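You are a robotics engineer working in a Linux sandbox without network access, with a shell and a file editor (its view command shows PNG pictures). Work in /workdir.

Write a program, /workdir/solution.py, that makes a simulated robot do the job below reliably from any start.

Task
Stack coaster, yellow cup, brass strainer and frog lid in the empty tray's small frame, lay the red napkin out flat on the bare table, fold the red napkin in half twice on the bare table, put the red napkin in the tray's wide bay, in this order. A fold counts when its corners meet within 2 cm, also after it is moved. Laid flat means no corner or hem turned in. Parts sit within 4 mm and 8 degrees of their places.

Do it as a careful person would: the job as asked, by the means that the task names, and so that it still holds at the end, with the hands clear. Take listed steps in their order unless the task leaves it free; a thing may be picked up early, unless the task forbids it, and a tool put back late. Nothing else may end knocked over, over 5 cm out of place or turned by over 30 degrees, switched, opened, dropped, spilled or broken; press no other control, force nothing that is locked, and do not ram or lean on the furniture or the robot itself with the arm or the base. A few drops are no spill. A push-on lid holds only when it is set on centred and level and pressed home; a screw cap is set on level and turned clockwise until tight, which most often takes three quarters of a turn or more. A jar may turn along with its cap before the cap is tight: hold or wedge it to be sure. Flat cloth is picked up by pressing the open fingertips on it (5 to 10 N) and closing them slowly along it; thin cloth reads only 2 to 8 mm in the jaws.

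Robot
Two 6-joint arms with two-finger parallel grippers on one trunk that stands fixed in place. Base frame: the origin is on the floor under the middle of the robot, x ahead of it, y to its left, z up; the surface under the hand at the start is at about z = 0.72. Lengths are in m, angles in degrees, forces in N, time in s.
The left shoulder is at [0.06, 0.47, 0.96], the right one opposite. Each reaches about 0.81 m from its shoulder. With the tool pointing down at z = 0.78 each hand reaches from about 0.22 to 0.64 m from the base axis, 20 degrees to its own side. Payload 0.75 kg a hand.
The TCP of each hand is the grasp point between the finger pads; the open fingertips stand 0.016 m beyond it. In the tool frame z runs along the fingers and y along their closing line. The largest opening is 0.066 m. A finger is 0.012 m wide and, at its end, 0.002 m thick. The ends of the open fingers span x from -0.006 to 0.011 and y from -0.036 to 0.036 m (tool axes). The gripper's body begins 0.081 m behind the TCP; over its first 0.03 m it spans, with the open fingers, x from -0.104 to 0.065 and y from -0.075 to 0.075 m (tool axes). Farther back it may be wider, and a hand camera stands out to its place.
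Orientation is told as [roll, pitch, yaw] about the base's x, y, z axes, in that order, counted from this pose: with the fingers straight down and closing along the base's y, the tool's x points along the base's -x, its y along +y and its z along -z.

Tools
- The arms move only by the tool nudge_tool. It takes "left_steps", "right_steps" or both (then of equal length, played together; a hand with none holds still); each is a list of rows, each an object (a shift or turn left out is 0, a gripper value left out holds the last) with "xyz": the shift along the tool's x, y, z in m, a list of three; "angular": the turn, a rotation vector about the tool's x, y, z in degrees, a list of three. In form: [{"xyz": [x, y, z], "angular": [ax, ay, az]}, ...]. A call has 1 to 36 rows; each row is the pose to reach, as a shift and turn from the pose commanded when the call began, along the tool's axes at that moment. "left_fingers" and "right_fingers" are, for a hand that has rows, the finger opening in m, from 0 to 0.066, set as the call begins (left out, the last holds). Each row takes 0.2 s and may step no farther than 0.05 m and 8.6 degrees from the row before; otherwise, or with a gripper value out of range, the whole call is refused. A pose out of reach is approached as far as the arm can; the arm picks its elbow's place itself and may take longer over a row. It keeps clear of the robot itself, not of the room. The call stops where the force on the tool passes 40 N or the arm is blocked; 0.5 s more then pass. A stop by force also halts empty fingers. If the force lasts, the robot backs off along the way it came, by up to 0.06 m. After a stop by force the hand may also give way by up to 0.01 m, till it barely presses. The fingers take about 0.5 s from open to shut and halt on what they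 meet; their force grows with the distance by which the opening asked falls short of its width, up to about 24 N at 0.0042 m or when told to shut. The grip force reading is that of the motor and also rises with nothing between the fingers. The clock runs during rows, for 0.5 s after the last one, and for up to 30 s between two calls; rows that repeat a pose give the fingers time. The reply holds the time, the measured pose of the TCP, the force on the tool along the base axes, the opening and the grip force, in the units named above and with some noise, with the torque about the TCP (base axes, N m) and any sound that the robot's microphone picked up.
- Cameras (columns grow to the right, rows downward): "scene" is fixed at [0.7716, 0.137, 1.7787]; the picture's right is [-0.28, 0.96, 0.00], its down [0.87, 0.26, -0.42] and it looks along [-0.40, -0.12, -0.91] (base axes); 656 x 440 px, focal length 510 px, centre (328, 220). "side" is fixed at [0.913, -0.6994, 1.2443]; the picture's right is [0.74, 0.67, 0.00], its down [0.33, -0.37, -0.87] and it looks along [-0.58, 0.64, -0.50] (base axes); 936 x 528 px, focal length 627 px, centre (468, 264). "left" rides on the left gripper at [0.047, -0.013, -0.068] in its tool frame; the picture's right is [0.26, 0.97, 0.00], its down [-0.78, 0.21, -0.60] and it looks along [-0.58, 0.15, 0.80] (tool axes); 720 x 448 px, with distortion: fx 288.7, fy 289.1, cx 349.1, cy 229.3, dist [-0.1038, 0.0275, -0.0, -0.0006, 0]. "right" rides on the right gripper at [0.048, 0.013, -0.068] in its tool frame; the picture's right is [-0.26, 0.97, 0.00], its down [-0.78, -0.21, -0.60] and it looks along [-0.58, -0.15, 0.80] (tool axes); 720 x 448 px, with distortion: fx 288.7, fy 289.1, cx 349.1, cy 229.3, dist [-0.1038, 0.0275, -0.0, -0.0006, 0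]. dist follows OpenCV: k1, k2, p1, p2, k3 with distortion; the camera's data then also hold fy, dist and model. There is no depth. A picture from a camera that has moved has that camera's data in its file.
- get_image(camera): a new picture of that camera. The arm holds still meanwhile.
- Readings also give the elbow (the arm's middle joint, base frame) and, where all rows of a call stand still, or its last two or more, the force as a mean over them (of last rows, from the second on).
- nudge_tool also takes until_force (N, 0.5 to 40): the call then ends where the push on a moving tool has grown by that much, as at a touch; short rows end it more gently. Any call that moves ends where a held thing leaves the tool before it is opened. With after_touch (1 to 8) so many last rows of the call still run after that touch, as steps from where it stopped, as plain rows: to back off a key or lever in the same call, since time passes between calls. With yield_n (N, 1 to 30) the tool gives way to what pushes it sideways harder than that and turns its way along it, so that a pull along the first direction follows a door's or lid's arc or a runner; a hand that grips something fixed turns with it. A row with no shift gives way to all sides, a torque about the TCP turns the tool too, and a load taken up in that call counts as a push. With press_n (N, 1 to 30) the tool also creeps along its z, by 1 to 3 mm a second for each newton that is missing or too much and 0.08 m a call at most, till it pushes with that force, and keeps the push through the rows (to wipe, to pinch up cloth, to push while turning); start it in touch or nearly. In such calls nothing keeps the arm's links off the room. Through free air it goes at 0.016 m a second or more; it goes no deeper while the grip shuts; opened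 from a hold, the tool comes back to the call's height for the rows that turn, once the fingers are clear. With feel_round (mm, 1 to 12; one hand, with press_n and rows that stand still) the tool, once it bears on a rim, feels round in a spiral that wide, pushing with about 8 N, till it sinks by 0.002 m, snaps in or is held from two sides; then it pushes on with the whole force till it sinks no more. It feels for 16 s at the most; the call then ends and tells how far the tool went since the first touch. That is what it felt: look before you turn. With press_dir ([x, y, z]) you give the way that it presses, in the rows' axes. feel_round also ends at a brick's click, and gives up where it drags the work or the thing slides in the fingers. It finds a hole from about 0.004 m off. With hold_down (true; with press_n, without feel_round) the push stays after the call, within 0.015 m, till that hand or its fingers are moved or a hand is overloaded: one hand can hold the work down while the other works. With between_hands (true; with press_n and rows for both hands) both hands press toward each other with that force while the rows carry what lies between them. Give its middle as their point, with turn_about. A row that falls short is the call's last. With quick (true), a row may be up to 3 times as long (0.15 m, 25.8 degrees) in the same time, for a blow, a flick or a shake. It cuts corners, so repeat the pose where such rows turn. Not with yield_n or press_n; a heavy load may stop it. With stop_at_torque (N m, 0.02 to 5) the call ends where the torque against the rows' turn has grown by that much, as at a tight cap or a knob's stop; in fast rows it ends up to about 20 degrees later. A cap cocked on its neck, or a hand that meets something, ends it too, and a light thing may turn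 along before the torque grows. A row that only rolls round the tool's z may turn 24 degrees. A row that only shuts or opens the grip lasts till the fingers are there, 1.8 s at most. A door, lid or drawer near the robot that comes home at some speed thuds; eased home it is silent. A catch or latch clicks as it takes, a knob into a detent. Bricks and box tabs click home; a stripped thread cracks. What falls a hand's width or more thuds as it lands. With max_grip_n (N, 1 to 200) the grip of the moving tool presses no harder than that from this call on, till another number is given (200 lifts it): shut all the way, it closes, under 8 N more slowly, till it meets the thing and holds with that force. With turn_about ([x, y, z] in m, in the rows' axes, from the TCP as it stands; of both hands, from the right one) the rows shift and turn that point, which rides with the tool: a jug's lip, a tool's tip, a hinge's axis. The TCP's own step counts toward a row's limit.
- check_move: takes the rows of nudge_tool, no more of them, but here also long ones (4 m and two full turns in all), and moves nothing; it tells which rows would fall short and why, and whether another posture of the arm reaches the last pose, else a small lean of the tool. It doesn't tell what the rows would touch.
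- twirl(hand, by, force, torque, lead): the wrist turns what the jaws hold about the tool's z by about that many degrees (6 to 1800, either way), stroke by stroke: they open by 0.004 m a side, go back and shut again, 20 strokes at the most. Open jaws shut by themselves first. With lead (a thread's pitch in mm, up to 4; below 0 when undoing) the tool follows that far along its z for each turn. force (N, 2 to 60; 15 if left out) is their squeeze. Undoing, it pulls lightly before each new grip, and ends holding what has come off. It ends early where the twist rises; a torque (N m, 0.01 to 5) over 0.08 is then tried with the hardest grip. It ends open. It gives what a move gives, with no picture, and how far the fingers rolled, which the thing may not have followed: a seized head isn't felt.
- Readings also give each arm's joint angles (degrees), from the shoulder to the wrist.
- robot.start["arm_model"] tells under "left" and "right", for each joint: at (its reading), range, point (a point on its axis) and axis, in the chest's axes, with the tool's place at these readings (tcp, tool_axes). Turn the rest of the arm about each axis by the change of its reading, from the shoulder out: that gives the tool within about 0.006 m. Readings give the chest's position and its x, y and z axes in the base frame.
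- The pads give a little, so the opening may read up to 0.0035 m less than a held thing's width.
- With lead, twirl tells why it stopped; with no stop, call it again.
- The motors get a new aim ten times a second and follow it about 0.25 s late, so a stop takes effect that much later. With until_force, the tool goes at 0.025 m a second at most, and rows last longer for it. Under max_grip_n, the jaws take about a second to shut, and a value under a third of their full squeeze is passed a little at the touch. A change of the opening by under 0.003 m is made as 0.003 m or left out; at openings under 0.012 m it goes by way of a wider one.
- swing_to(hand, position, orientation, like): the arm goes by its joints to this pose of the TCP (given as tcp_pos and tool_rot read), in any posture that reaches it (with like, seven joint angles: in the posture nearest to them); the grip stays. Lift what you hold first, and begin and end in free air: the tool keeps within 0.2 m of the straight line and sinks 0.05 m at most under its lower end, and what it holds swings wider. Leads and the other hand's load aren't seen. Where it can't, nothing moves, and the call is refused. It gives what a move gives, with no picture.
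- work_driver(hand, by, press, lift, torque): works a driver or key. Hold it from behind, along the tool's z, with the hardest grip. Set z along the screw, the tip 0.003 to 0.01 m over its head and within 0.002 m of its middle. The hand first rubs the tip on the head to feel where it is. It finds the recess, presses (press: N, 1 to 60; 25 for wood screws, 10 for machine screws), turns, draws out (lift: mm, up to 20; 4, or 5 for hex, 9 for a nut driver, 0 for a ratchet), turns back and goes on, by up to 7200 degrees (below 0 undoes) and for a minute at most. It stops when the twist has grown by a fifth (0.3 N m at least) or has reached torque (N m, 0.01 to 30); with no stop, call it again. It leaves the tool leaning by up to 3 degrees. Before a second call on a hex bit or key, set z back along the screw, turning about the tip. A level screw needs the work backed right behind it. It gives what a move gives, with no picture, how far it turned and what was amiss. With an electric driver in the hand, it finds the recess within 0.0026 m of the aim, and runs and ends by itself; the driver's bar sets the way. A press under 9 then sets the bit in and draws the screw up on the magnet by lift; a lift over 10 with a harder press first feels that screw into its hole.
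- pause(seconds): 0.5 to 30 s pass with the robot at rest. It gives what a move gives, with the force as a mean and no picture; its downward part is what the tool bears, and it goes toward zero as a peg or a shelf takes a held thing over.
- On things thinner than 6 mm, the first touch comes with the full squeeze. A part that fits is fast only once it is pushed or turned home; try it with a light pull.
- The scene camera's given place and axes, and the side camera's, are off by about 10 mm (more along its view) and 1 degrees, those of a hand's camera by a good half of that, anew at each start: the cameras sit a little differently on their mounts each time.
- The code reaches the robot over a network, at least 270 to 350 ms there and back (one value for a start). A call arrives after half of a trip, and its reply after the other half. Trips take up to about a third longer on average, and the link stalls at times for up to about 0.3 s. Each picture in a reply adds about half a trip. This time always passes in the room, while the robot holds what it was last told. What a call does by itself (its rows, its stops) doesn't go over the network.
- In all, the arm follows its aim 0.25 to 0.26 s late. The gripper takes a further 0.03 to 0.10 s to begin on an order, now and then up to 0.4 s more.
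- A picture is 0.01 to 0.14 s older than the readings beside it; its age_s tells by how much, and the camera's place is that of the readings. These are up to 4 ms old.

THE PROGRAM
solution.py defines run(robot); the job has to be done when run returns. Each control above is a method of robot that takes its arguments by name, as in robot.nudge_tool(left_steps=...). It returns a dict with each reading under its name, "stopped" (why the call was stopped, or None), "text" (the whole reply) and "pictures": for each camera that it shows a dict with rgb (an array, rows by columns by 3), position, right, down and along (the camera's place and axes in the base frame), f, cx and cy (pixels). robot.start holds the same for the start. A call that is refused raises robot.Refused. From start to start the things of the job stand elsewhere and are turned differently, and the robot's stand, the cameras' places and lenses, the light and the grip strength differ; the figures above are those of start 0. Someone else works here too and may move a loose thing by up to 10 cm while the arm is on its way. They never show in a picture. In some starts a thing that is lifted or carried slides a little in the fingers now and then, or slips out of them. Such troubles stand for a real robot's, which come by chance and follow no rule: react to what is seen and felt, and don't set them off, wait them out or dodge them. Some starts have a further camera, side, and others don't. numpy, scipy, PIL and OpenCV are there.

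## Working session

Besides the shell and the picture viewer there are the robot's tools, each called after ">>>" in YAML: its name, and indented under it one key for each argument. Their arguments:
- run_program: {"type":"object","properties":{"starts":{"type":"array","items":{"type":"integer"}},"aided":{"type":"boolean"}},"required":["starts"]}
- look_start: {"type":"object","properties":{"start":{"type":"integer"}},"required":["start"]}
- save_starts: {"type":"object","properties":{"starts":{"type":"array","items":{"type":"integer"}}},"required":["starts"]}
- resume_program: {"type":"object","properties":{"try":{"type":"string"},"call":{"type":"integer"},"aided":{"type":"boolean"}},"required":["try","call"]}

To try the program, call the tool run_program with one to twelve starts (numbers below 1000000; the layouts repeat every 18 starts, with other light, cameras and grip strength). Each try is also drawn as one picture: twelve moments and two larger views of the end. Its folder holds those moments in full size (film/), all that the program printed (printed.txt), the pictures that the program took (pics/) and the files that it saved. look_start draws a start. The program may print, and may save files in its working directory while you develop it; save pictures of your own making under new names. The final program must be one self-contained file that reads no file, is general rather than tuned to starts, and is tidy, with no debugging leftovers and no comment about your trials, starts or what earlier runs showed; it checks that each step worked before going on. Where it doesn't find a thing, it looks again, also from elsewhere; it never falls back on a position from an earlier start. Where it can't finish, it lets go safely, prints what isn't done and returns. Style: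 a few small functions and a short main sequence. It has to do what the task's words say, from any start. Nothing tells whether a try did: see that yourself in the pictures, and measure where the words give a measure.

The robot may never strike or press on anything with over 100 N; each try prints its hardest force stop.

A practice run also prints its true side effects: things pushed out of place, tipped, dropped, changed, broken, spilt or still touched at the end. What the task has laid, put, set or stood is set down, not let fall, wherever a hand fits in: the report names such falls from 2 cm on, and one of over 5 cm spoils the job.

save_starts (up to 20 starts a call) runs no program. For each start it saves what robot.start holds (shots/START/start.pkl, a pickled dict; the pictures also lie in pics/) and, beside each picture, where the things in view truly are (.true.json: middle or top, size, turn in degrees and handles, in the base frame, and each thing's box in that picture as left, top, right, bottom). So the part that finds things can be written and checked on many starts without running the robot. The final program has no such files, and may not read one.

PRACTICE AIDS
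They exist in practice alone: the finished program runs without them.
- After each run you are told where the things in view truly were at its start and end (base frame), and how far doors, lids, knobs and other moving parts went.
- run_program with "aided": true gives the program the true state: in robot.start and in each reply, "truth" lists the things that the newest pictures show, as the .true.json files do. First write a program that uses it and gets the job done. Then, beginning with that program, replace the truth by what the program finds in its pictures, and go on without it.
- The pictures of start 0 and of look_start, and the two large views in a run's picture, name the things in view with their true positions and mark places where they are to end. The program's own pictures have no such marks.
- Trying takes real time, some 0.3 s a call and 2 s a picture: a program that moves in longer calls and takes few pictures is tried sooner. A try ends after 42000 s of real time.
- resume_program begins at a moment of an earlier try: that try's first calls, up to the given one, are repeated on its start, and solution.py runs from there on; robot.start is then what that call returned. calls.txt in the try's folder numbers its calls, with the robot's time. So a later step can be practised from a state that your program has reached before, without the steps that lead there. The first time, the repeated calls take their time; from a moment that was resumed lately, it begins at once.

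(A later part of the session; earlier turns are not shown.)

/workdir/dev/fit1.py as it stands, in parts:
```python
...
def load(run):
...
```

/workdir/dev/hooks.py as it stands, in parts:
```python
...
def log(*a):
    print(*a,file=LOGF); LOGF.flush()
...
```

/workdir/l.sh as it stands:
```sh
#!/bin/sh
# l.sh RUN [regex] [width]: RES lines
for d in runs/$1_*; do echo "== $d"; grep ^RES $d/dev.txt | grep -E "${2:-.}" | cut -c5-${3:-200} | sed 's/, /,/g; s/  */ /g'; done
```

```bash
cd /workdir; cat src/f_cloth.py src/g_lay.py; cat src/e_stack.py
```

```text
# ---------------------------------------------------------------- seeing and gripping the napkin

SIDE = 0.268                 # length of a hem as it lies
HOLD = 0.121                 # half the distance between two hands that hold a hem by its corners
SWEEP = 0.057                # finger opening with which a corner is swept up
CREEP = 0.0035               # how far pressed fingertips slide away from the shoulder

Corner = namedtuple("Corner", "tip inward angle")


class Outline:
    """The napkin's outline in a square area of a picture, taken to lie at a height over the table."""

    def __init__(self, view, middle, half, height=0.003):
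        cell = max(0.0007, half / 280)
        points = grid(middle[:2] - half, middle[:2] + half, cell, height)
        tints, seen = view.from_above(points)
        red = ndimage.binary_opening(seen & (tints[..., 0] - tints[..., 1] > (.2 if isinstance(view.mount, Arm) else .4)))
        hidden = cv2.morphologyEx(red.astype(np.uint8), cv2.MORPH_CLOSE, np.ones((61, 61))) * ~seen
        rims = cv2.findContours(red | hidden, cv2.RETR_EXTERNAL, cv2.CHAIN_APPROX_NONE)[0]
        rim = max(rims, key=cv2.contourArea, default=np.zeros((1, 1, 2), np.int32))
        column, row = rim[:, 0].T
        run = np.r_[0, np.cumsum(norm(np.diff(points[row, column], axis=0)))]
        even = np.searchsorted(run, np.arange(0, run[-1] + 1e-6, 0.001)).clip(0, len(run) - 1)
        self.rim = points[row, column][even]
        self.real = ndimage.binary_erosion(seen, iterations=4)[row, column][even]
        self.area = cv2.contourArea(rim) * cell ** 2
        self.middle = points[cv2.fillPoly(np.zeros(red.shape, np.uint8), [rim], 1) > 0].mean(0)

    def tips(self, span=22, widest=125):
        """Its corners anticlockwise, as judged over span mm of the rim."""
        back, ahead = (unit(np.roll(self.rim, step, 0) - self.rim) for step in (span, -span))
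        sharp = np.where(np.cross(ahead, back)[:, 2] > 0, dot(back, ahead), -1) + 1e-9 * np.arange(len(back))
        peaks = (sharp == ndimage.maximum_filter1d(sharp, 2 * span, mode="wrap")) & (sharp > np.cos(np.radians(widest)))
        found = []
        for index in np.flatnonzero(peaks & ndimage.minimum_filter1d(self.real, span, mode="wrap")):
            near, inward = np.take(self.rim, index + np.arange(-6, 7), 0, mode="wrap"), back[index] + ahead[index]
            found.append(Corner(near[np.argmin(near @ inward)], heading(inward), np.degrees(np.arccos(sharp[index]))))
        return found

    def tip_near(self, point, within, **options):
        """The corner that is nearest to a point, or None."""
        near = [corner for corner in self.tips(**options) if norm((corner.tip - point)[:2]) < within]
        return min(near, key=lambda corner: norm((corner.tip - point)[:2]), default=None)

    def farthest(self, corner, way):
        """The point of the rim near a corner that lies farthest along a way; None if that is out of sight."""
        near = norm((self.rim - corner)[:, :2]) < .045
        index = np.argmax(self.rim @ way + near)
        return self.rim[index] if near[index] and self.real[index] else None

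    def squared(self, corner, ways, reach=.03):
        """Where the two outermost edges near a corner would meet, given the ways out across them; None if hidden."""
        tip = self.farthest(corner, ways.sum(0))
        if tip is None:
            return None
        beyond = (self.rim[self.real & (norm(self.rim - tip) < reach)] - tip) @ ways.T
        return at_height(tip + beyond.max(0) @ ways, 0)

    def fills(self, length, width, slack):
        """Whether it is about a rectangle of this size."""
        size = sorted(cv2.minAreaRect(self.rim[:, :2].astype(np.float32))[1])
        return np.allclose(size, [width, length], atol=slack) and self.area > (.92 - 6 * slack) * size[0] * size[1]

    def ways(self):
        """The ways out across both edges at each corner: near left, near right, far right and far left."""
        yaw = wrap(cv2.minAreaRect(self.rim[:, :2].astype(np.float32))[2], 90)
        return np.array([[toward(yaw + way), toward(yaw + way + 90)] for way in (90, 180, 270, 0)])

    def corners(self):
        """Its outermost points toward these corners."""
        return self.rim[np.argmax(self.ways().sum(1) @ self.rim.T, 1)]


def overview(rig, height=0.003):
    """The napkin's outline in the scene picture."""
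    return Outline(look_over(rig), np.array([rig.room.edge + .2, TRAY.place[1] - .3]), 0.5, height)


def pinch_pose(tip, inward, bite, yaw, lean):
    """The fingertips on the table either side of a corner, reaching in from its tip as far as the bite."""
    pose = hand_pose([0, 0, 0], yaw, lean)
    end = apply(pose, np.outer(np.linspace(-.006, .011, 18), [1, 0, 0]))
    low = end[:, 2].min()
    return shifted(pose, at_height(tip + toward(inward) * (bite - max(end[end[:, 2] < low + .003] @ toward(inward))), -low))


def stance(rig, arm, tip, inward):
    """What the hand's easiest pinch of a corner costs, and its pose."""
    bite, best = (P.get('bl', .025), P.get('cl', 35)) if arm is rig.left else (P.get('br', .0185), 10)
    options = np.array(list(product(range(-30, 31, 5), range(-20, 51, 5))))
    poses = np.array([pinch_pose(tip, inward, bite, inward + turn_, lean) for turn_, lean in options])
    over = rig.room.arm_strain(arm, poses, SWEEP)[1].max(1)
    brink = poses[:, 0, 3] - np.abs(poses[:, 0, 1]) * SWEEP / 2 < rig.room.edge
    costs = np.abs(options - [0, best]) @ [2, 1] + 3000 * np.maximum(over + .003, 0) + NO_WAY * (brink | (over > .005))
    return costs.min(), poses[costs.argmin()]


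def cheapest(rig, arm, options, width):
    """Of these poses, each with a cost, the best one that the arm can take."""
    over = rig.room.arm_strain(arm, np.array([pose for _, pose in options]), width)[1].max(1)
    return options[np.argmin([cost for cost, _ in options] + 1e4 * np.maximum(over + .008, 0))][1]


def has_cloth(*arms):
    return all(.0006 < arm.width < .012 for arm in arms)


def viewpoint(rig, arm, point, yaw, lean, away):
    """A pose in reach, at about this heading and lean, from which the hand sees a point on the table."""
    return cheapest(rig, arm, [(abs(aside) + more, aimed(at_height(point, 0), yaw + aside, lean + more, away))
                               for aside in range(-40, 41, 10) for more in range(0, 46, 5)], OPEN)


def close_up(rig, arm, tip, inward):
    """Looks at a corner with the hand, and returns where its tip truly is; None if it is not there."""
    yaw = heading(stance(rig, arm, tip, inward)[1][:3, 1]) - 90
    for lean, away in ((-5, .08), (15, .12)):
        rig.travel({arm: viewpoint(rig, arm, tip, yaw, lean, away)}, over=.1, grip=SWEEP)
        if corner := Outline(rig.look(arm), tip, .07).tip_near(tip, .03, widest=140):
            return corner
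    return None


def sweep(rig, arm, goal):
    """Sets the open fingertips on the table and shuts them on the cloth between them."""
    aim = {arm: shifted(goal, toward(heading(arm.shoulder - goal[:3, 3])) * CREEP)}
    rig.steer(lifted(aim, .03), give=(0.003, 10, 10, 5), grip=SWEEP, max_grip_n=200)
    rig.lower(aim, hover=.014, within=.002)
    rig.press(arm, 6, 3)
    arm.floor = np.clip(arm.tip[2] - goal[2, 3] + .001, -.005, .002)
    DBG('pressed', arm, goal)
    for force in (6, 4, 3):
        if arm.width > .012:
            rig.press(arm, force, 2, grip=0)
    return has_cloth(arm)


def pinch_corner(rig, arm, corner):
    """Takes a corner of a single layer by its tip."""
    found = close_up(rig, arm, corner.tip, corner.inward)
    cost, goal = stance(rig, arm, (found or corner).tip, corner.inward)
    return found and cost < NO_WAY and sweep(rig, arm, goal)


def edge_pose(point, yaw, lean):
    """A hand with the lowest part of its fingertips on a point."""
    return hand_pose(point, yaw, lean) @ frame(position=[-.0025 - .0085 * np.clip(lean / 8, -1, 1), 0, 0])


def poise(rig, arm, point, yaw, width):
    """Brings the fingertips down on the table at a point."""
    goal = {arm: cheapest(rig, arm, [(lean, edge_pose(at_height(point, .004), yaw, lean)) for lean in range(0, 46, 5)], width)}
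    rig.travel(lifted(goal, .03), over=.09, grip=width)
    rig.move(goal, speed=0.04, free=False)
    rig.press(arm, 3, 3)


def stroke_out(rig, place, flap):
    """Brushes a corner that is turned up out to its place, presses it down and bends it back a little."""
    arm, way = min(rig.arms, key=lambda arm: norm(place - arm.shoulder)), unit(flap)
    poise(rig, arm, place - 2 * flap - way * .03, radial(arm, place, heading(way) + 90), .03)
    ease_off(rig, [arm])
    along = at_height(place - way * .034, 0) - at_height(arm.tip, 0)
    rig.steer({arm: shifted(arm.pose, along)}, give=LEVEL, speed=0.04, free=False)
    DBG('stroked', arm, place)
    for grip in (None, .02, .014):
        bear_down(rig, {arm: 0 * UP}, grip)
        DBG('stroked', arm, place)
    rig.steer(lifted(now([arm]), .05), give=FREE)


def tow(rig, point, by, width=.04):
    """Draws the fingertips along the table, and the cloth with them unless it is held."""
    arm = min(rig.arms, key=lambda arm: norm(point + by / 2 - arm.shoulder) + (arm.tip[2] < TABLE + .015))
    poise(rig, arm, point, heading(point - arm.shoulder), width)
    rig.steer({arm: shifted(arm.pose, by + unit(by) * .01)}, give=LEVEL, speed=0.05, **arm.pressing(3))
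    rig.steer(lifted(now([arm]), .05), give=FREE)


def let_go(rig, arms, width=0.045):
    """Opens and lifts those of the hands that are not wide open."""
    if arms := [arm for arm in arms if arm.width < .063]:
        rig.stay(arms, grip=width)
        rig.steer(lifted(now(arms), .05), give=FREE, speed=0.08)




# ---------------------------------------------------------------- laying the napkin out

def lane(room, x, half):
    """The lowest and highest y along which a thing of this half width can be drawn over bare table toward x."""
    free = [y for y in np.arange(DISH.place[1], TRAY.place[1], .005)
            if room.bare([at_height([x + ahead, y], 0) for ahead in np.arange(0, SIDE, .02)], 0.005)]
    if len(free) * .005 < SIDE:
        raise Trouble("there is no room on the table for the napkin")
    half = min(half, (free[-1] - free[0]) / 2)
    return free[0] + half, free[-1] - half


def lay_site(room):
    """Where the middle of the flat napkin's near hem is to lie."""
    x = max(room.edge + .035, .29)
    return at_height([x, np.clip(0, *lane(room, x, SIDE / 2 + .05))], 0)


def take_wad(rig, arm, wad, yaw):
    """Pinches a wad of the heaped napkin lightly, at about this heading."""
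    goal = cheapest(rig, arm, [(abs(turn_) + lean, hand_pose(wad, yaw + turn_, lean))
                               for turn_ in range(-70, 71, 10) for lean in range(0, 41, 5)], .06)
    rig.travel({arm: shifted(goal, UP * .07)}, grip=.06, max_grip_n=12)
    if rig.room.top_near(wad, 0) > TABLE and not still_there(DISH, rig.look(arm)):
        return False
    rig.lower({arm: goal}, hover=.035, within=.002)
    rig.press(arm, 6, 3)
    rig.press(arm, 6, 1, grip=0)
    return arm.width > .001


def draw_out(rig, heap, site):
    """Draws the heap low out of the dish and round a bend, hand after hand, so that two corners trail flat."""
    yaw, y = DISH.yaw + 90, min(TRAY.place[1] - .225, DISH.place[1] + .39)
    wad = at_height(heap + toward(yaw - 10) * .043, .075)
    out = wad + toward(max(yaw, 70)) * .13
    bend = at_height([max(site[0] + .075, out[0] + out[1] + .04 - y), y], .065)
    way = [(wad, yaw), *zip(np.linspace(out, bend - [0, .04, 0], 6), np.linspace(yaw, 88, 6)),
           (bend + [.025, -.01, 0], 70), (bend + [.095, 0, -.015], 50)]
    for arm, about in ((rig.right, 0), (rig.left, -180)):
        part = list(takewhile(lambda station: norm((station[0] - arm.shoulder)[:2]) < .7, way))
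        if len(part) < 2 or not take_wad(rig, arm, at_height(part[0][0], .008), part[0][1] + about):
            return
        twist, way = heading(arm.pose[:3, 1]) - 90 - part[0][1], way[len(part) - 1:]
        part.append((at_height(part[-1][0], .015), part[-1][1]))
        rig.steer(*[{arm: hand_pose(tip, yaw + twist, 10)} for tip, yaw in part], speed=0.1, free=False)
        let_go(rig, [arm])
        park(rig)


def lies_open(room, outline):
    """Whether the napkin lies stretched out on the bare table, square to the robot."""
    corners = outline.corners()
    return (outline.fills(.28, .27, .02) and outline.area > .062 and room.bare(.92 * corners + .08 * outline.middle, 0)
            and abs(heading(corners[2:].sum(0) - corners[:2].sum(0))) < 12)


def dog_ear(outline):
    """Where a turned-up corner of the open napkin belongs, and the way there from its fold; or None."""
    for corner, ways in zip(outline.corners(), outline.ways()):
        place, way = outline.squared(corner, ways, .05), unit(ways.sum(0))
        if place is not None and not outline.tip_near(corner, .012, span=16, widest=113):
            return place, way * ((place - corner) @ way)
    return None


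def handy(rig, arm, tip, inward, margin=.012, cost=110):
    """Whether a hand can pinch a corner there."""
    return rig.room.bare([tip], margin) and stance(rig, arm, tip, inward)[0] < cost


def fetch(rig, arm, tip, inward):
    """Draws a corner over the bare table into the reach of the hand that is to pinch it."""
    point, shifts = tip + toward(inward) * .035, [toward(way) * by for way in range(0, 360, 20) for by in np.arange(.04, .21, .02)]
    for shift in sorted(shifts, key=lambda shift: norm(tip + shift - arm.shoulder) + 2 * norm(shift)):
        if handy(rig, arm, tip + shift, inward, .02, 100):
            bare = [place for place in np.linspace(point, point + toward(inward) * .1, 6) if rig.room.bare([place], .025)]
            return bare and tow(rig, bare[0], shift)


def best_pair(rig, outline, tried, slant):
    """A corner for each hand: best both ends of a straight hem, and not at places that have been tried.

    The hem that trailed out of the dish is the one without twists. slant tells how it was last left.
    """
    def cost(pair):
        chord = pair[1].tip - pair[0].tip
        first, last = (np.argmin(norm(outline.rim - corner.tip)) for corner in pair)
        rim = np.roll(outline.rim, -first, 0)[:(last - first) % len(outline.rim) + 1]
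        bulge, askew = np.abs(np.cross(rim - rim[0], unit(chord))).max(), wrap(heading(chord) + 90)
        return (bulge + max(.17 - norm(chord), 0) / 2 + np.interp(askew, [-180, -105, 0, 105, 180], [.3, 0, 0, .005, .3])
                + sum(max(angle - 98, 0) / 600 - .02 * handy(rig, arm, tip, inward) for arm, (tip, inward, angle) in zip(rig.arms, pair))
                + abs(askew - slant) / 700
                + sum(.03 for tips in tried if norm(tips - [corner.tip for corner in pair]).max() < .045))

    pairs = [pair for pair in permutations(outline.tips(widest=140), 2) if norm(pair[0].tip - pair[1].tip) > .1]
    if not pairs:
        raise Trouble("cannot see two corners of the napkin")
    return min(pairs, key=cost)


def straighten(rig, corner):
    """Pulls the hem straight between the right hand and its other corner, and returns that as it then lies."""
    anchor, arm = corner.tip + [1.3 * max(rig.room.edge + .025 - corner.tip[0], 0), 0, 0], rig.right
    chord = arm.tip - anchor
    if norm(chord) > .23:
        return corner
    way, yaw = heading(chord) + np.clip(wrap(-40 - heading(chord)), -25, 25), heading(arm.pose[:3, 1]) - 90
    rig.steer(lifted(now([arm]), .04), *[
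        {arm: hand_pose(at_height(anchor + toward(way) * away, height), yaw + share * wrap(way + 135 - yaw), 10)}
        for away, height, share in ((.205, .1, .6), (.235, .08, 1), (.24, .04, 1))], speed=0.1, free=False)
    corner = Outline(rig.look(), anchor, .18).tip_near(anchor + toward(way - 90) * .04, .1, widest=125)
    DBG('pulled', corner, way)
    return corner


def spread(rig, site, half):
    """Lifts the napkin by the two held corners, twice half apart, and lays it down from its far hem to the site."""
    def hem(ahead, height, lean=10):
        return {arm: hand_pose(site + [ahead, half * side, height + arm.floor], -45 * side, lean)
                for arm, side in zip(rig.arms, (1, -1))}

    far = min(.345, .675 - site[0])
    rig.steer(lifted(now(rig.arms), .04), speed=0.08)
    rig.steer(hem(.08, .15), hem(.2, .31, 35), hem(far, .30, 55), give=(0.003, 15, 20, 15), free=False)
    rig.steer(hem(far - .005, .245, 55), hem(.205, .21, 35), hem(.125, .16, 20), hem(.055, .08), hem(.012, .025),
              give=(0.002, 15, 20, 15), speed=0.1, free=False)
    rig.steer(hem(.002, .006), speed=0.06, free=False)


def lay_by(rig, pair, site):
    """Lays the napkin out by two corners. False if it did not come to that."""
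    DBG('hem', dict(zip(rig.arms, pair)))
    for arm, (tip, inward, _), least in zip(rig.arms, pair, (rig.room.edge + .02, 0)):
        if not handy(rig, arm, np.maximum(tip, [least, -1, 0]), inward):
            fetch(rig, arm, tip, inward)
            return False
    other = pinch_corner(rig, rig.right, pair[1]) and straighten(rig, pair[0])
    if not (other and has_cloth(rig.right) and pinch_corner(rig, rig.left, other)):
        return False
    sharp = max(other.angle, pair[1].angle) < 110
    spread(rig, site, HOLD if sharp else np.clip(norm(rig.left.tip - rig.right.tip) / 2, .085, HOLD))
    rig.steer({rig.left: shifted(tilted(rig.left.pose, 135, P.get('back', 25)), -UP * .003)}, speed=0.06, free=False)
    DBG('release', rig.left)
    return True


def lay_out(rig):
    """Lays the napkin out flat on the bare table."""
    tried, slant, strokes = [], 0, count()
    for attempt in range(P.get('lay', 14)):
        outline, site = overview(rig), lay_site(rig.room)
        is_open, ear = lies_open(rig.room, outline), dog_ear(outline)
        stroking = is_open and ear and next(strokes) % 3 < 2
        if is_open and not stroking and (not ear or norm(ear[1]) < .02):
            return
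        with suppress(Trouble):
            if stroking:
                stroke_out(rig, *ear)
            elif norm((outline.middle - DISH.place)[:2]) < .12:
                slant = 60
                draw_out(rig, overview(rig, .02).middle, site)
            else:
                pair = best_pair(rig, outline, tried, slant)
                tried.append(np.array([corner.tip for corner in pair]))
                slant *= not lay_by(rig, pair, site)
        let_go(rig, rig.arms)
    raise Trouble("the napkin does not lie flat")


# ---------------------------------------------------------------- the stack

# Height of the fingertips over a part's foot when it is held, and of its foot over the table in the stack.
GRIP = {COASTER: .0038, CUP: .031, STRAINER: .0235, LID: .0035}
SEAT = {COASTER: .006, CUP: .020, STRAINER: .048, LID: .0735}
# How much of a part's outline shows clearly when it sits in its place.
CLEARLY = {COASTER: .62, CUP: .6, STRAINER: .55, LID: .5}
NO_WAY = 1e4


def seat(part):
    """The part's pose in the stack."""
    return TRAY.pose @ frame(position=[0, -.094, SEAT[part]])


def grip_pose(part, place, yaw, lean):
    sine = np.sin(np.radians(lean))
    return hand_pose(place + UP * (GRIP[part] + .007 * abs(sine)) + toward(yaw) * .006 * sine, yaw, lean)


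def easiest(rig, arm, part, pose, lean, slack=0, stretch=0):
    """The heading at which the arm grips a part in this pose most easily, and what that costs."""
    outward = heading(pose[:3, 3] - arm.shoulder)
    turns = np.arange(-90, 91, 10) if part.round else np.add.outer([0, 180], [-slack, 0, slack]).ravel()
    yaws = outward + wrap(turns + (0 if part.round else heading(pose[:3, 0]) - outward))
    poses = [shifted(grip_pose(part, pose[:3, 3], yaw, lean), UP * rise) for yaw in yaws for rise in (0, .05)]
    over = rig.room.arm_strain(arm, np.array(poses), OPEN, stretch)[1].reshape(len(yaws), -1).max(1)
    costs = 3000 * np.maximum(over + .012, 0) + np.abs(yaws - outward) / 10 + NO_WAY * (over > .003)
    costs += 0 if part.round else 2 * np.abs(wrap(turns, 180))
    return costs.min(), yaws[costs.argmin()]


def plan_grip(rig, part, start, goal, stretch=0):
    """The cost, arm, lean and headings of the best grip to take a part up and set it down at the goal."""
    plans = []
    for arm in rig.arms:
        for lean in range(-40, 56 if part is CUP else 46, 5):
            cost, taken = easiest(rig, arm, part, start, lean, 9, stretch)
            more, put = easiest(rig, arm, part, goal, lean)
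            plans.append((cost + more + abs(lean - 5) + 20 * (arm is rig.right), arm, lean, taken, put))
    return min(plans, key=lambda plan: plan[0])


def find_again(rig, part):
    """Looks for a part that is not where it was, first with the scene camera, then with the hands'."""
    for view in lookouts(rig, look_over(rig)):
        for pose in find_parts(view, [part], DISH.place - [.25, .1, 0], TRAY.place + [.38, .2, 0]).values():
            stacked = norm((pose - seat(part))[:2, 3]) < .03
            rise = (SEAT[part] if stacked else .007) * (rig.room.top_near(pose[:3, 3], 0) > TABLE)
            if part.seek([view], shifted(pose, UP * rise), part.LYING / 6) > 0.3:
                return
    raise Trouble(f"cannot find the {part.name}")


def still_there(part, view):
    """Refines a part's place in a picture. False if it is not to be seen near where it was."""
    before = part.pose
    return part.seek([view], before, part.LYING / 6) > 0.25 + 12 * norm(part.place - before[:3, 3])


def holds(arm):
    return 0.046 < arm.width < 0.059


def take(rig, arm, part, yaw, lean):
    """Looks at a part on the way down to it, grips and lifts it. False if it had moved or is not held."""
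    for rise in (.1, .02 + part.height):
        pose = shifted(grip_pose(part, part.place, yaw, lean), UP * rise)
        rig.travel({arm: pose if rise < .1 else aimed(pose[:3, 3] - UP * rise, yaw, lean, rise)},
                   over=.13 * (rise == .1), grip=OPEN)
        if part.place[2] < TABLE + .04 and not still_there(part, rig.look(arm)):
            return False
    goal = {arm: grip_pose(part, part.place, yaw, lean)}
    if rig.move(lifted(goal, .025), speed=0.07) and rig.lower(goal, within=.002):
        rig.stay([arm], grip=0, max_grip_n=22)
    across = level([0, 0, 0], heading(arm.pose[:3, 1]) - 90)
    centred = part.place + across[:3, 1] * ((arm.tip - part.place) @ across[:3, 1])
    part.in_hand = np.linalg.inv(arm.pose) @ shifted(across, centred)
    rig.move(lifted(now([arm]), .025), speed=0.06, grip=None if holds(arm) else OPEN)
    return holds(arm)


def in_hand(rig, arm, part):
    """Measures how the part sits in the fingers."""
    part.put(arm.pose @ part.in_hand, part.LOOSE * (1 if part.round else np.array([1, .3, 1, .2, 1, .3])))
    if part.fit([rig.look(arm)], (24, 16, 10, 6, 4, 3)) > 0.25:
        part.in_hand = np.linalg.inv(arm.pose) @ part.pose


def carry(rig, arm, part, end):
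    """Takes the held part to just above the hand's end pose, on the lowest way round or over the other things."""
    def route(aside):
        bend = {arm: shifted(arm.halfway(arm.pose, end), np.cross(unit(end[:3, 3] - arm.tip), UP) * aside)}
        way = [now([arm]), *fill([now([arm]), bend, {arm: end}], 0.02, 12)]
        feet = np.array([(station[arm] @ part.in_hand)[:3, 3] for station in way])
        rises = np.array([min(rig.room.top_near(foot, part.half.max() + .03) - TABLE, .085) for foot in feet]) + .018
        way, strain = rig.ease([lifted(*pair) for pair in zip(way, TABLE + rises - feet[:, 2])], give)
        return rises.sum() + 100 * max(strain, .002) + (feet[1:, 0].min() < rig.room.edge + .05), way

    give = (0.003, 10, 10, 5)
    rig.steer(*min(map(route, (0, .05, -.05, .1, -.1)), key=lambda option: option[0])[1], give=give, speed=0.12)


def set_down(rig, arm, part, goal, yaw):
    """Carries the held part to its goal and sets it down there. False if it is lost on the way."""
    def hand(rise):
        spin = yaw + 90 - heading((goal @ np.linalg.inv(part.in_hand))[:3, 1])
        spin = spin if part.round else 180 * round(spin / 180)
        return {arm: shifted(goal @ level([0, 0, 0], spin) @ np.linalg.inv(part.in_hand), UP * rise)}

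    carry(rig, arm, part, hand(0)[arm])
    clear = rig.room.top_near(goal[:3, 3], 0) - goal[2, 3]
    for rise in (.024, .012):
        if not holds(arm):
            rig.stay([arm], grip=OPEN)
            return False
        rig.move(hand(clear + rise), speed=0.06)
        in_hand(rig, arm, part)
    for attempt in range(3):
        rig.lower(end := hand(.002 * (part is LID)), min(clear, .003) + .005, .0008, part.in_hand[:3, 3])
        if norm((arm.pose @ part.in_hand - goal)[:2, 3]) < .0014:
            break
    part.put(arm.pose @ part.in_hand)
    if arm.tip[2] > end[arm][2, 3] + .0025:
        rig.move(now([arm]))
    rig.stay([arm], grip=arm.width + .008)
    rig.move(lifted(now([arm]), .02), speed=0.04)
    rig.move(lifted(now([arm]), .03), grip=OPEN)
    return True


def drag(rig, part, goal):
    """Draws a flat part over the table with shut fingertips."""
    arm = rig.left
    touch = unit(at_height(arm.shoulder - part.place, -TABLE)) * .01 + UP * part.hull[:, 2].max()
    outward, places = heading(part.place - arm.shoulder), np.linspace(part.place, goal[:3, 3], 5)
    way, strain = min((rig.ease([{arm: hand_pose(place + touch, outward + side, 30)} for place in places], HELD, 0)
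                       for side in (0, 45, 90)), key=lambda way: max(way[1], .002))
    if strain > Room.MARGIN:
        raise Trouble(f"cannot reach the {part.name}")
    rig.travel({arm: way[0][arm] @ frame(position=[.01, 0, -.07])}, grip=OPEN)
    if still_there(part, rig.look(arm)):
        rig.move(lifted(way[0], .02), lifted(way[0], .003), grip=0, speed=0.04)
        rig.press(arm, 4, 4)
        rig.move(*[lifted(station, arm.tip[2] - way[0][arm][2, 3]) for station in way[1:]], speed=0.04, **arm.pressing(4))
        rig.steer(lifted(now([arm]), .04), speed=0.08)


def bring_nearer(rig, part):
    """Moves a part that no hand can take to the stack to a free spot from which one can."""
    options = []
    for way in range(90, 300, 30):
        for distance in np.arange(.025, .23, .025):
            goal = shifted(part.pose, toward(way) * distance)
            if max(rig.room.top_near(point, .012) for point in apply(goal, part.hull[4::9])) == TABLE:
                cost, *plan = plan_grip(rig, part, part.pose, goal, .018) if part.round else [0]
                options.append((cost + plan_grip(rig, part, goal, seat(part))[0] + 200 * distance, goal, plan))
            elif not part.round:
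                break
    cost, goal, plan = min(options, key=lambda option: option[0], default=(NO_WAY, None, None))
    if cost >= NO_WAY:
        raise Trouble(f"cannot reach the {part.name}")
    if part.round:
        shift(rig, part, goal, *plan)
    else:
        drag(rig, part, goal)


def shift(rig, part, goal, arm, lean, taken, put):
    park(rig, [other for other in rig.arms if other is not arm])
    return take(rig, arm, part, taken, lean) and set_down(rig, arm, part, goal, put)


def seated(rig, arm, part, attempt):
    """Measures a part on the stack from two sides, and tells whether it sits in its place."""
    goal, views = seat(part), []
    outward = heading(goal[:3, 3] - arm.shoulder)
    for side in (-45, 35):
        rig.travel({arm: aimed(goal[:3, 3] + UP * part.height, outward + side, 0, .085)}, over=0)
        views.append(rig.look(arm))
    TRAY.put(TRAY.pose, TRAY.LYING / 4)
    TRAY.fit([view.without(part) for view in views])
    shape, sway = BORE if part is STRAINER else part, .12 if part is CUP else .005
    shape.put(seat(part), np.array([.003, .003, .001, sway, sway, .03]))
    clear = shape.fit(views, (8, 5, 4, 3)) > CLEARLY[part] - .05 * min(attempt, 3)
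    centred = norm(shape.error[:2]) < .0028 + .0002 * attempt
    good = clear and centred and norm(shape.error[3:5]) < .056 and abs(shape.error[5]) < .02
    if not good:
        shape.seek(views, seat(part), part.LOOSE * [1, 1, .3, 1, 1, 2])
    part.put(level(apply(shape.pose, UP * part.height) - UP * part.height, shape.yaw))
    return good


def stack(rig, part):
    """Puts one part on the stack."""
    mark(rig.room, *PARTS)
    del rig.room.boxes[part.name]
    put_down = count()
    for attempt in range(10):
        cost, *plan = plan_grip(rig, part, part.pose, seat(part))
        if cost >= NO_WAY:
            bring_nearer(rig, part)
        if cost >= NO_WAY or not shift(rig, part, seat(part), *plan):
            find_again(rig, part)
        elif seated(rig, plan[0], part, next(put_down)):
            return mark(rig.room, part)
    raise Trouble(f"the {part.name} does not sit in its place")
```

```bash
cd /workdir; cat > tmp/tr1.py <<'EOF'
import pickle,sys,glob
for r in sys.argv[1:]:
    a,b=r.split('_'); d=glob.glob(f'runs/{a}_start{b}')[0]
    start,P=pickle.load(open(d+'/log.pkl','rb'))
    last=None
    print(r)
    for it in P:
        n,cam,rd,pd,tr=it
        for t in tr or []:
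            if 'tray' in t.get('name',''):
                key=t.get('middle') or t.get('top')
                cur=(round(key[0],3),round(key[1],3),round(t.get('turn',t.get('turn_deg',0)) or 0,1))
                if last is None or abs(cur[0]-last[0])+abs(cur[1]-last[1])>.002:
                    print('  ',n,cam,t['name'],cur); last=cur
EOF
python3 tmp/tr1.py 235_351 235_356 | head -40
```

```text
235_351
   2 scene tray's wide bay (0.385, 0.264, 0)Traceback (most recent call last):
  File "/workdir/tmp/tr1.py", line 12, in <module>
    cur=(round(key[0],3),round(key[1],3),round(t.get('turn',t.get('turn_deg',0)) or 0,1))
               ~~~^^^
TypeError: 'NoneType' object is not subscriptable
```

```bash
cd /workdir; cat > tmp/tr1.py <<'EOF'
import pickle,sys,glob
for r in sys.argv[1:]:
    a,b=r.split('_'); d=glob.glob(f'runs/{a}_start{b}')[0]
    start,P=pickle.load(open(d+'/log.pkl','rb'))
    last={}
    print(r)
    for it in P:
        n,cam,rd,pd,tr=it
        for t in tr or []:
            nm=t.get('name','')
            if 'wide bay' in nm or 'dish' in nm:
                key=t.get('middle') or t.get('top')
                if key is None: continue
                cur=(round(key[0],3),round(key[1],3))
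                l=last.get(nm)
                if l is None or abs(cur[0]-l[0])+abs(cur[1]-l[1])>.002:
                    print('  ',n,cam,nm,cur); last[nm]=cur
EOF
python3 tmp/tr1.py 235_351 235_356 | head -40; ./l.sh 235 'state' 200 | grep -A8 '351\|356' | head -40
```

```text
235_351
   2 scene tray's wide bay (0.385, 0.264)
   109 right tray's wide bay (0.37, 0.278)
235_356
   2 scene tray's wide bay (0.385, 0.464)
   94 left tray's wide bay (0.384, 0.463)
   146 scene tray's wide bay (0.383, 0.462)
   157 scene tray's wide bay (0.371, 0.452)
   168 scene tray's wide bay (0.364, 0.442)
== runs/235_start351
state stacked 264
state laid 349
state t1 401
state t2 457
== runs/235_start352
state stacked 186
state laid 259
state t1 313
--
== runs/235_start356
== runs/235_start357
state stacked 165
state laid 222
state t1 258
state t2 314
== runs/235_start358
state stacked 137
state laid 186
```

```bash
cd /workdir; sed -n 85,125p runs/235_start351/calls.txt | cut -c1-210; grep -n "" runs/235_start351/dev.txt | head -60 | cut -c1-200
```

```text
85 162.4 s nudge_tool
86 163.6 s nudge_tool
87 164.6 s nudge_tool
88 165.7 s nudge_tool
89 167.0 s nudge_tool
90 169.0 s nudge_tool
91 170.6 s nudge_tool
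92 171.8 s nudge_tool
93 177.9 s nudge_tool
94 178.3 s get_image
95 183.0 s nudge_tool
96 183.3 s get_image
97 188.2 s nudge_tool
98 194.3 s nudge_tool
99 194.7 s get_image
100 197.1 s nudge_tool
101 197.4 s get_image
102 199.2 s nudge_tool
103 200.7 s nudge_tool
104 202.0 s nudge_tool
105 203.5 s nudge_tool
106 205.0 s nudge_tool
107 210.2 s nudge_tool
108 211.3 s nudge_tool
109 211.7 s get_image
110 213.0 s nudge_tool
111 213.4 s get_image
112 214.8 s nudge_tool
113 216.0 s nudge_tool
114 217.0 s nudge_tool
115 218.2 s nudge_tool
116 219.5 s nudge_tool
117 221.4 s nudge_tool
118 222.6 s nudge_tool
119 223.8 s nudge_tool
120 224.9 s nudge_tool
121 226.0 s nudge_tool
122 227.1 s nudge_tool
123 228.7 s nudge_tool
124 229.9 s nudge_tool
125 231.0 s nudge_tool
1:RES P {'lay': 6, 'pics': 0}
2:   ease 0.0 ['hd-70 t0>0', 'hd70 t0>0']
3:#1 t=4.4 rt=3 18 {'left_fingers': 0.066, 'right_fingers': 0.066} l:[0.1608, 0.2208, 0.9878][0.1, -0.5, -69.9] F[3.3, -6.4, 0.1] w0.066 r:[0.1605, -0.221, 0.9828][-0.6, 0.6, 70.1] F[-1.7, -4.9, -2.3]
4:   miss l [0.9 0.7 1.8]
5:   miss r [ 0.6 -1.2 -3.2]
6:#2 pic {'camera': 'scene'}
7:   ease 0.0 ['hd0 t0>0']
8:#3 t=10.1 rt=7 20 {} l:[0.3144, 0.2052, 0.9732][0.2, 0.3, -0.4] F[-5.6, 5.0, -1.6] w0.066  
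9:   miss l [-1.7 -0.7 -2.8]
10:#4 pic {'camera': 'left'}
11:   ease 0.0 ['hd0 t0>0', 'hd30 t35>30']
12:#5 t=14.6 rt=10 14 {} l:[0.3165, 0.2058, 0.9769][0.0, 0.0, 0.4] F[1.5, -1.2, -4.1] w0.066 r:[0.1999, -0.1456, 0.8722][-0.1, -35.3, 29.9] F[0.1, -5.2, 1.4] w0.066  
13:   miss l [ 0.5 -0.2  0.9]
14:   miss r [1.5 0.8 1.7]
15:#6 pic {'camera': 'left'}
16:#7 pic {'camera': 'right'}
17:   ease 0.4 ['hd35 t0>0', 'hd71 t37>71']
18:#8 t=20.2 rt=15 16 {} l:[0.3479, 0.1881, 0.8854][0.3, -0.1, 34.5] F[-5.6, 4.3, -0.1] w0.066 r:[0.3608, -0.1971, 0.821][1.3, -36.9, 70.1] F[-0.4, 0.5, 3.5] w0.066  
19:   miss l [-0.7 -0.  -0.6]
20:   miss r [-2.8  0.2 -1.4]
21:#9 pic {'camera': 'left'}
22:#10 pic {'camera': 'right'}
23:   ease 0.0 ['hd-20 t15>-20', 'hd-240 t20>120']
24:#11 t=25.1 rt=19 14 {} l:[0.3326, 0.1626, 0.8272][0.1, -14.8, -19.6] F[1.3, -1.1, 3.7] w0.066 r:[0.3735, -0.1228, 0.8392][0.1, -19.8, 119.7] F[-7.2, -6.4, 0.6] w0.066  
25:   miss l [ 1.3  1.1 -0.7]
26:   miss r [ 1.5  0.9 -1.1]
27:#12 pic {'camera': 'left'}
28:#13 pic {'camera': 'right'}
29:   ease 0.0 ['hd-70 t10>110', 'hd90 t15>90']
30:#14 t=31.6 rt=24 22 {} l:[0.3718, 0.208, 0.9094][-0.3, 9.4, -70.1] F[-5.9, 5.9, -0.4] w0.066 r:[0.4379, -0.4757, 0.869][0.6, -16.0, 89.8] F[-7.0, 1.7, 0.0] w0.066  
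31:   miss l [-0.8 -2.1 -0.2]
32:   miss r [-1.3  2.5 -3.2]
33:#15 pic {'camera': 'left'}
34:#16 pic {'camera': 'right'}
35:   ease 0.0 ['hd-30 t35>-30', 'hd0 t0>0']
36:#17 t=39.0 rt=30 26 {} l:[0.4857, -0.0185, 0.8422][0.6, -34.5, -30.4] F[-6.9, 9.5, 1.5] w0.066 r:[0.393, -0.4064, 0.9379][-0.3, -0.5, 0.4] F[-0.2, -0.5, -5.1] w0.066  
37:   miss l [-0.4  2.6 -2.5]
38:   miss r [ 0.1 -1.5  1.9]
39:#18 pic {'camera': 'left'}
40:#19 pic {'camera': 'right'}
41:   ease 0.0 ['hd-100 t30>-100', 'hd-45 t15>-45']
42:#20 t=45.1 rt=35 20 {} l:[0.422, 0.0092, 0.8341][0.3, -30.3, -100.2] F[-8.8, 7.0, 2.0] w0.066 r:[0.4032, -0.369, 0.8355][-0.3, -14.9, -45.1] F[-6.2, -3.0, 1.8] w0.066  
43:   miss l [ 1.1 -0.6  0.2]
44:   miss r [ 0.2 -0.1 -1.3]
45:#21 pic {'camera': 'left'}
46:#22 pic {'camera': 'right'}
47:   ease 0.0 ['hd-30 t15>-30', 'hd20 t20>-160']
48:#23 t=50.9 rt=41 18 {} l:[0.2945, -0.0403, 0.8361][0.8, -15.2, -30.4] F[-4.7, 11.3, 0.1] w0.066 r:[0.4631, -0.3959, 0.8647][0.1, 20.1, 19.7] F[-8.2, -1.2, 0.0] w0.066  
49:   miss l [ 0.4 -0.  -0.7]
50:   miss r [-0.8  0.1 -1. ]
51:#24 pic {'camera': 'left'}
52:#25 pic {'camera': 'right'}
53:   ease 0.2 ['hd-24 t30>-20']
54:   ease 4.6 ['hd20 t32>21']
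55:   ease 2.7 ['hd56 t29>31']
56:   ease 0.0 ['hd-26 t51>15']
57:#26 t=65.9 rt=71 27 {'left_fingers': 0.066} l:[0.6172, 0.1955, 0.8171][44.7, -25.0, -47.5] F[-0.3, 1.0, 3.5] w0.066  
58:#27 t=67.2 rt=72 2 {'left_fingers': 0.066} l:[0.6187, 0.1957, 0.7821][45.2, -25.3, -47.4] F[-8.1, 5.5, 4.5] w0.066  
59:   miss l [-1.9  3.1 -4.8]
60:#28 pic {'camera': 'left'}
```

```bash
cd /workdir; awk '/^#9[3-9] |^#10[0-9] /{p=1} /^#110 /{p=0} p' runs/235_start351/dev.txt | cut -c1-190; echo; grep -n "^RES\|^>" runs/235_start351/dev.txt | sed -n 1,40p | cut -c1-160
```

```text
#93 t=177.9 rt=169 26 {} l:[0.3914, 0.1445, 0.8376][-2.3, 1.6, -90.6] F[0.5, -1.6, -5.0] w0.066  
   miss l [ 0.2 -0.2 -0.2]
#94 pic {'camera': 'left'}
   ease 0.0 ['hd-12 t0>0']
#95 t=183.0 rt=173 18 {} l:[0.3788, 0.1371, 0.8376][1.2, 2.6, -10.9] F[3.4, -2.9, -4.4] w0.066  
   miss l [-1.1  1.5 -0.2]
#96 pic {'camera': 'left'}
   ease 0.0 ['hd-70 t0>0']
#97 t=188.2 rt=177 18 {'left_fingers': 0.066} l:[0.1666, 0.2294, 0.9887][0.2, 1.9, -68.9] F[3.8, -5.2, -0.1] w0.066  
   miss l [0.7 0.3 2.5]
   ease 0.0 ['hd36 t35>36']
#98 t=194.3 rt=180 26 {'right_fingers': 0.066} r:[0.5406, -0.104, 0.8394][-0.1, -36.0, 36.9] F[-0.3, -0.7, 3.3] w0.066  
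   miss r [-4.1 -0.6 -9.1]
#99 pic {'camera': 'right'}
   ease 0.0 ['hd36 t35>36']
#100 t=197.1 rt=183 6 {'right_fingers': 0.066} r:[0.5995, -0.0627, 0.8315][-0.8, -37.7, 37.8] F[-11.8, -8.5, 1.8] w0.066  
   miss r [-0.   3.4  0.3]
#101 pic {'camera': 'right'}
#102 t=199.2 rt=185 3 {} r:[0.5975, -0.066, 0.7995][-0.6, -37.2, 37.4] F[-2.2, -1.4, 2.1] w0.066  
   miss r [-2.1 -0.9 -1.7]
#103 t=200.7 rt=186 3 {} r:[0.6011, -0.0642, 0.7828][-0.6, -37.7, 37.3] F[-8.7, -5.7, 3.6] w0.066  
   miss r [1.6 0.8 1.6]
#104 t=202.0 rt=187 2 {} r:[0.5998, -0.0656, 0.7749][-0.9, -37.3, 37.6] F[-2.2, -0.4, 2.9] w0.066  
   miss r [ 0.2 -0.8 -1.3]
#105 t=203.5 rt=190 1 {'max_grip_n': 22, 'right_fingers': 0.0} r:[0.6003, -0.066, 0.7743][-0.9, -37.5, 37.4] F[1.8, 1.8, 5.1] w0.0528  ['left_mean force: [1.41, -3.11, -0.28]', 'right_mean f
#106 t=205.0 rt=191 3 {} r:[0.5988, -0.0672, 0.7926][-0.8, -36.9, 37.5] F[11.6, 10.0, -6.2] w0.0541  
   miss r [-1.7 -1.  -6.7]
   ease 0.0 ['hd61 t35>61']
   ease 0.1 ['hd61 t35>61']
   ease 0.1 ['hd61 t35>61']
   ease 2.1 ['hd61 t35>61']
   ease 0.3 ['hd61 t35>61']
   ease 0.1 ['hd61 t35>61']
#107 t=210.2 rt=198 18 {} r:[0.3777, 0.1284, 0.8145][-2.4, -37.2, 63.4] F[7.8, 15.3, -5.5] w0.0528  
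   miss r [ 3.1 -3.1 -3.2]
#108 t=211.3 rt=202 1 {} r:[0.3735, 0.1323, 0.8232][-0.9, -37.6, 63.2] F[2.4, 2.7, -6.3] w0.0528  
   miss r [-1.6  1.4 -0.4]
#109 pic {'camera': 'right'}

1:RES P {'lay': 6, 'pics': 0}
552:RES final [([-12, 2, 0], 0), ([-13, 2, 0], 0), ([-14, 1, 0], 0), ([-13, 1, 1], 0)]
554:RES state stacked 264
556:RES  overview 0.02 [157, 158] -10 0.81 [130, 142, 151, 128] (0.32, 0.766)
558:RES  overview 0.0196 [155, 156] -10 0.81 [127, 139, 146, 131] (0.32, 0.766)
581:RES heap [[77, 144, 2], [11, 22, 1], [170, -84, 1], [159, 113, 1]] (0.4, 0.757)
583:RES  overview 0.0272 [188, 205] -31 0.71 [103, 158, 185, 199] (0.4, 0.757)
584:RES  hem [(1, 3), (2, 6)] [[77, 143], [11, 21], [170, -85], [159, 112]]
589:RES  close r (2, [-4, -1, 2], 103, 108, 90)
598:RES  pressed r [2, 0, 2] 0.0
601:RES  sweep True r 0.0018 hd-257 t10>103 [1, 0, -2] [[8, -4, -10]]
606:RES  pulled -40 (1, [0, 1, 2], 5, 90) [258, 30] [[96, 148], [-8, 12], [196, -141], [170, 81]]
608:RES  straight ([-20, -10], 19, 5, 90) [258] 0.0018
613:RES  close l (1, [-4, 2, 2], 5, 5, 84)
622:RES  pressed l [2, 1, 2] 0.0
625:RES  sweep True l 0.0022 hd-10 t30>-10 [0, 1, -2] [[14, -8, -6]]
645:RES  spread [266. 255. 249. 257.] [386. 339.] [5, 14, 15, 15] (0.92, 0.74) 0.121 [0.0022, 0.0018]
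650:RES  release hd-45 t14>140 [13] [17, -6, -9] [261. 250. 249. 257.] [385. 332.]
661:RES  overview 0.0692 [270, 284] 3 0.9 [259, 259, 238, 271] (0.95, 0.735)
672:RES  eased [[0, 0, 1]] [0.0299]
677:RES  stroked right [-22, 24, 4] [3, 16, 15] [4, 3, 10, 15] 0.0299
680:RES  stroked right [-21, 25, -1] [10, 12, 1] [4, 3, 10, 1] 0.0299
683:RES  stroked right [-18, 26, -1] [10, 17, 1] [5, 3, 10, 1] 0.0183
686:RES  stroked right [-16, 27, -1] [10, 18, 1] [5, 3, 9, 1] 0.0141
698:RES  overview 0.0711 [275, 285] 5 0.91 [261, 269, 259, 267] (0.97, 0.732)
711:RES  eased [[1, 0, 4]] [0.0299]
716:RES  stroked right [-26, 22, 4] [0, 11, 13] [4, 3, 9, 13] 0.0299
719:RES  stroked right [-24, 23, -1] [5, 8, 1] [4, 3, 9, 1] 0.0299
722:RES  stroked right [-22, 24, -2] [4, 13, 1] [5, 3, 9, 1] 0.02
725:RES  stroked right [-20, 24, -1] [3, 15, 1] [5, 3, 9, 1] 0.0143
737:RES  overview 0.0711 [274, 285] 5 0.91 [261, 267, 259, 267] (0.98, 0.73)
738:RES laid [1, 2, 3, 0] [269, 276, 265, 270] [373, 391] [3, 9, 10, 5] (0.98, 0.73)
740:RES state laid 349
742:RES  overview 0.0711 [274, 285] 5 0.91 [261, 267, 259, 267] (0.98, 0.73)
755:RES  grips [5, 3, 9, 10] [15 15] [0, 247]
761:RES  before [-132, 137, -130, 134]
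767:RES   land l [-1, 1, 2] 0.6
773:RES   land r [1, -2, 3] -0.7
774:RES   st [[-1, 1], [1, -2]]
776:RES   st [[-1, 1], [1, -1]]
```

```bash
cd /workdir; grep -v "miss\|ease" runs/235_start356/dev.txt | awk '/^#5[0-9] /{p=1} /^#100 /{p=0} p' | cut -c1-170
```

```text
#50 t=96.9 rt=103 3 {} l:[0.3906, 0.3251, 0.7481][1.4, 19.7, 0.8] F[-6.9, 2.1, 5.8] w0.053  
#51 t=99.0 rt=105 1 {'left_fingers': 0.061} l:[0.3908, 0.325, 0.748][1.4, 19.6, 0.8] F[2.7, -0.7, -0.7] w0.061  ['left_mean force: [2.95, -1.03, 0.43]', 'right_mean force
#52 t=100.5 rt=106 3 {} l:[0.3901, 0.3257, 0.7633][1.4, 19.9, 0.9] F[7.6, -2.9, -6.5] w0.061  
#53 t=101.8 rt=107 2 {'left_fingers': 0.066} l:[0.3905, 0.3263, 0.7954][1.9, 19.9, 1.6] F[-0.4, -0.3, -5.7] w0.066  
#54 t=106.8 rt=110 20 {} l:[0.3818, 0.334, 0.8378][0.8, 0.6, -68.5] F[8.6, -4.3, -3.4] w0.066  
#55 pic {'camera': 'left'}
#56 t=113.4 rt=115 26 {} l:[0.3772, 0.3216, 0.8361][0.9, -0.5, 12.1] F[-3.0, 2.0, 1.5] w0.066  
#57 pic {'camera': 'left'}
#58 t=116.1 rt=117 6 {'left_fingers': 0.066} l:[0.3606, 0.3237, 0.846][0.7, -5.4, 0.5] F[1.0, -1.5, 4.1] w0.066  
#59 pic {'camera': 'left'}
#60 t=118.8 rt=119 6 {'left_fingers': 0.066} l:[0.3904, 0.3219, 0.7765][0.7, -5.0, 0.7] F[-6.0, 2.4, 3.9] w0.066  
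#61 pic {'camera': 'left'}
#62 t=120.8 rt=121 2 {} l:[0.3726, 0.3222, 0.7723][0.5, -5.3, 0.9] F[6.8, -2.7, -4.4] w0.066  
#63 t=122.4 rt=122 3 {} l:[0.3702, 0.3227, 0.7522][0.5, -5.4, 0.5] F[2.4, 0.3, 3.2] w0.066  
#64 t=123.7 rt=123 2 {} l:[0.3709, 0.3217, 0.7468][0.5, -5.3, 0.7] F[-4.7, 4.0, 3.7] w0.066  
#65 t=125.4 rt=125 1 {'max_grip_n': 22, 'left_fingers': 0.0} l:[0.3709, 0.3205, 0.7466][0.5, -5.3, 0.2] F[-3.7, 2.3, 4.6] w0.053  ['left_mean force: [-5.29, 3.24, 5.17]',
#66 t=126.9 rt=126 3 {} l:[0.3712, 0.3206, 0.7709][0.5, -5.2, 0.5] F[-0.7, 2.0, -6.9] w0.053  
#67 t=128.4 rt=127 3 {} l:[0.3835, 0.3226, 0.7733][0.6, -5.3, 0.4] F[-6.7, 3.6, 1.7] w0.053  
#68 t=129.5 rt=129 1 {} l:[0.3844, 0.3208, 0.7799][0.6, -5.6, -0.2] F[-0.7, 1.1, -6.8] w0.053  
#69 pic {'camera': 'left'}
#70 t=131.4 rt=131 2 {} l:[0.3894, 0.3243, 0.7664][0.9, -2.1, -0.3] F[-6.5, 2.8, 1.6] w0.053  
#71 pic {'camera': 'left'}
#72 t=133.4 rt=133 2 {} l:[0.3915, 0.3228, 0.7532][0.6, 0.1, 0.1] F[-6.7, 2.6, 2.2] w0.053  
#73 t=134.9 rt=135 3 {} l:[0.3917, 0.3232, 0.747][0.9, 0.3, -0.6] F[-6.0, 3.5, 6.7] w0.0532  
#74 t=137.1 rt=137 1 {'left_fingers': 0.0612} l:[0.392, 0.3231, 0.7469][0.9, 0.2, -0.6] F[2.8, -0.4, 0.1] w0.061  ['left_mean force: [1.85, -1.0, 0.16]', 'right_mean forc
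#75 t=138.5 rt=138 3 {} l:[0.3929, 0.3224, 0.7645][0.7, 0.1, -0.6] F[0.9, 0.1, -6.0] w0.061  
#76 t=139.8 rt=139 2 {'left_fingers': 0.066} l:[0.3911, 0.3238, 0.7941][1.0, 0.5, -0.4] F[-1.3, -0.6, -6.5] w0.066  
#77 t=144.7 rt=142 20 {} l:[0.3815, 0.3334, 0.8379][0.8, 0.7, -68.2] F[7.5, -3.9, -4.0] w0.066  
#78 pic {'camera': 'left'}
#79 t=149.8 rt=145 18 {} l:[0.3732, 0.3204, 0.8376][0.8, -0.6, 11.6] F[3.9, -2.3, -2.7] w0.066  
#80 pic {'camera': 'left'}
#81 t=152.7 rt=148 6 {'left_fingers': 0.066} l:[0.3579, 0.3237, 0.8444][0.9, -5.3, -0.6] F[1.8, -0.7, 3.5] w0.066  
#82 pic {'camera': 'left'}
#83 t=155.3 rt=151 6 {'left_fingers': 0.066} l:[0.3828, 0.3213, 0.7768][0.5, -5.2, -0.7] F[-6.5, 2.1, 3.9] w0.066  
#84 pic {'camera': 'left'}
#85 t=157.0 rt=152 1 {} l:[0.3833, 0.3223, 0.7712][0.7, -5.1, -0.9] F[2.2, -1.1, 2.5] w0.066  
#86 t=158.5 rt=153 3 {} l:[0.3839, 0.3204, 0.7508][0.3, -5.5, -0.8] F[2.4, 0.2, 3.6] w0.066  
#87 t=159.6 rt=154 1 {} l:[0.3802, 0.3225, 0.7492][0.8, -4.7, -1.3] F[0.7, 1.2, 1.5] w0.066  
#88 t=160.7 rt=155 1 {} l:[0.3834, 0.322, 0.7492][0.4, -5.5, -0.6] F[-4.2, 2.2, 3.0] w0.066  
#89 t=161.8 rt=156 1 {} l:[0.3851, 0.3201, 0.7471][0.3, -5.4, -0.9] F[-5.7, 3.5, 3.8] w0.066  
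#90 t=163.7 rt=157 1 {'max_grip_n': 22, 'left_fingers': 0.0} l:[0.3859, 0.3197, 0.7471][0.4, -5.6, -0.9] F[-7.0, 4.2, 3.1] w0.053  ['left_mean force: [-4.79, 2.72, 4.6]',
#91 t=165.2 rt=158 3 {} l:[0.3858, 0.3192, 0.7727][0.1, -5.4, -1.0] F[1.7, -1.4, -6.6] w0.053  
#92 t=166.7 rt=160 3 {} l:[0.3884, 0.323, 0.7751][0.5, -5.9, 0.3] F[0.1, 0.9, 0.9] w0.053  
#93 t=167.8 rt=161 1 {} l:[0.3859, 0.3216, 0.7798][0.9, -5.6, 0.0] F[4.3, -2.9, -5.7] w0.053  
#94 pic {'camera': 'left'}
#95 t=169.5 rt=163 1 {} l:[0.3889, 0.3219, 0.7688][0.5, -2.8, 0.3] F[-7.0, 2.7, 2.4] w0.053  
#96 pic {'camera': 'left'}
#97 t=171.1 rt=165 1 {} l:[0.391, 0.3215, 0.7607][1.0, -1.5, 0.6] F[-7.0, 3.1, 1.1] w0.053  
#98 t=172.7 rt=166 3 {} l:[0.3912, 0.3207, 0.7525][0.6, -1.7, 0.5] F[2.7, -1.2, 3.7] w0.053  
#99 t=174.8 rt=168 1 {'left_fingers': 0.061} l:[0.3912, 0.3205, 0.7522][0.4, -1.8, 0.5] F[3.4, -1.3, -0.2] w0.061  ['left_mean force: [2.28, -1.16, 0.12]', 'right_mean fo
```

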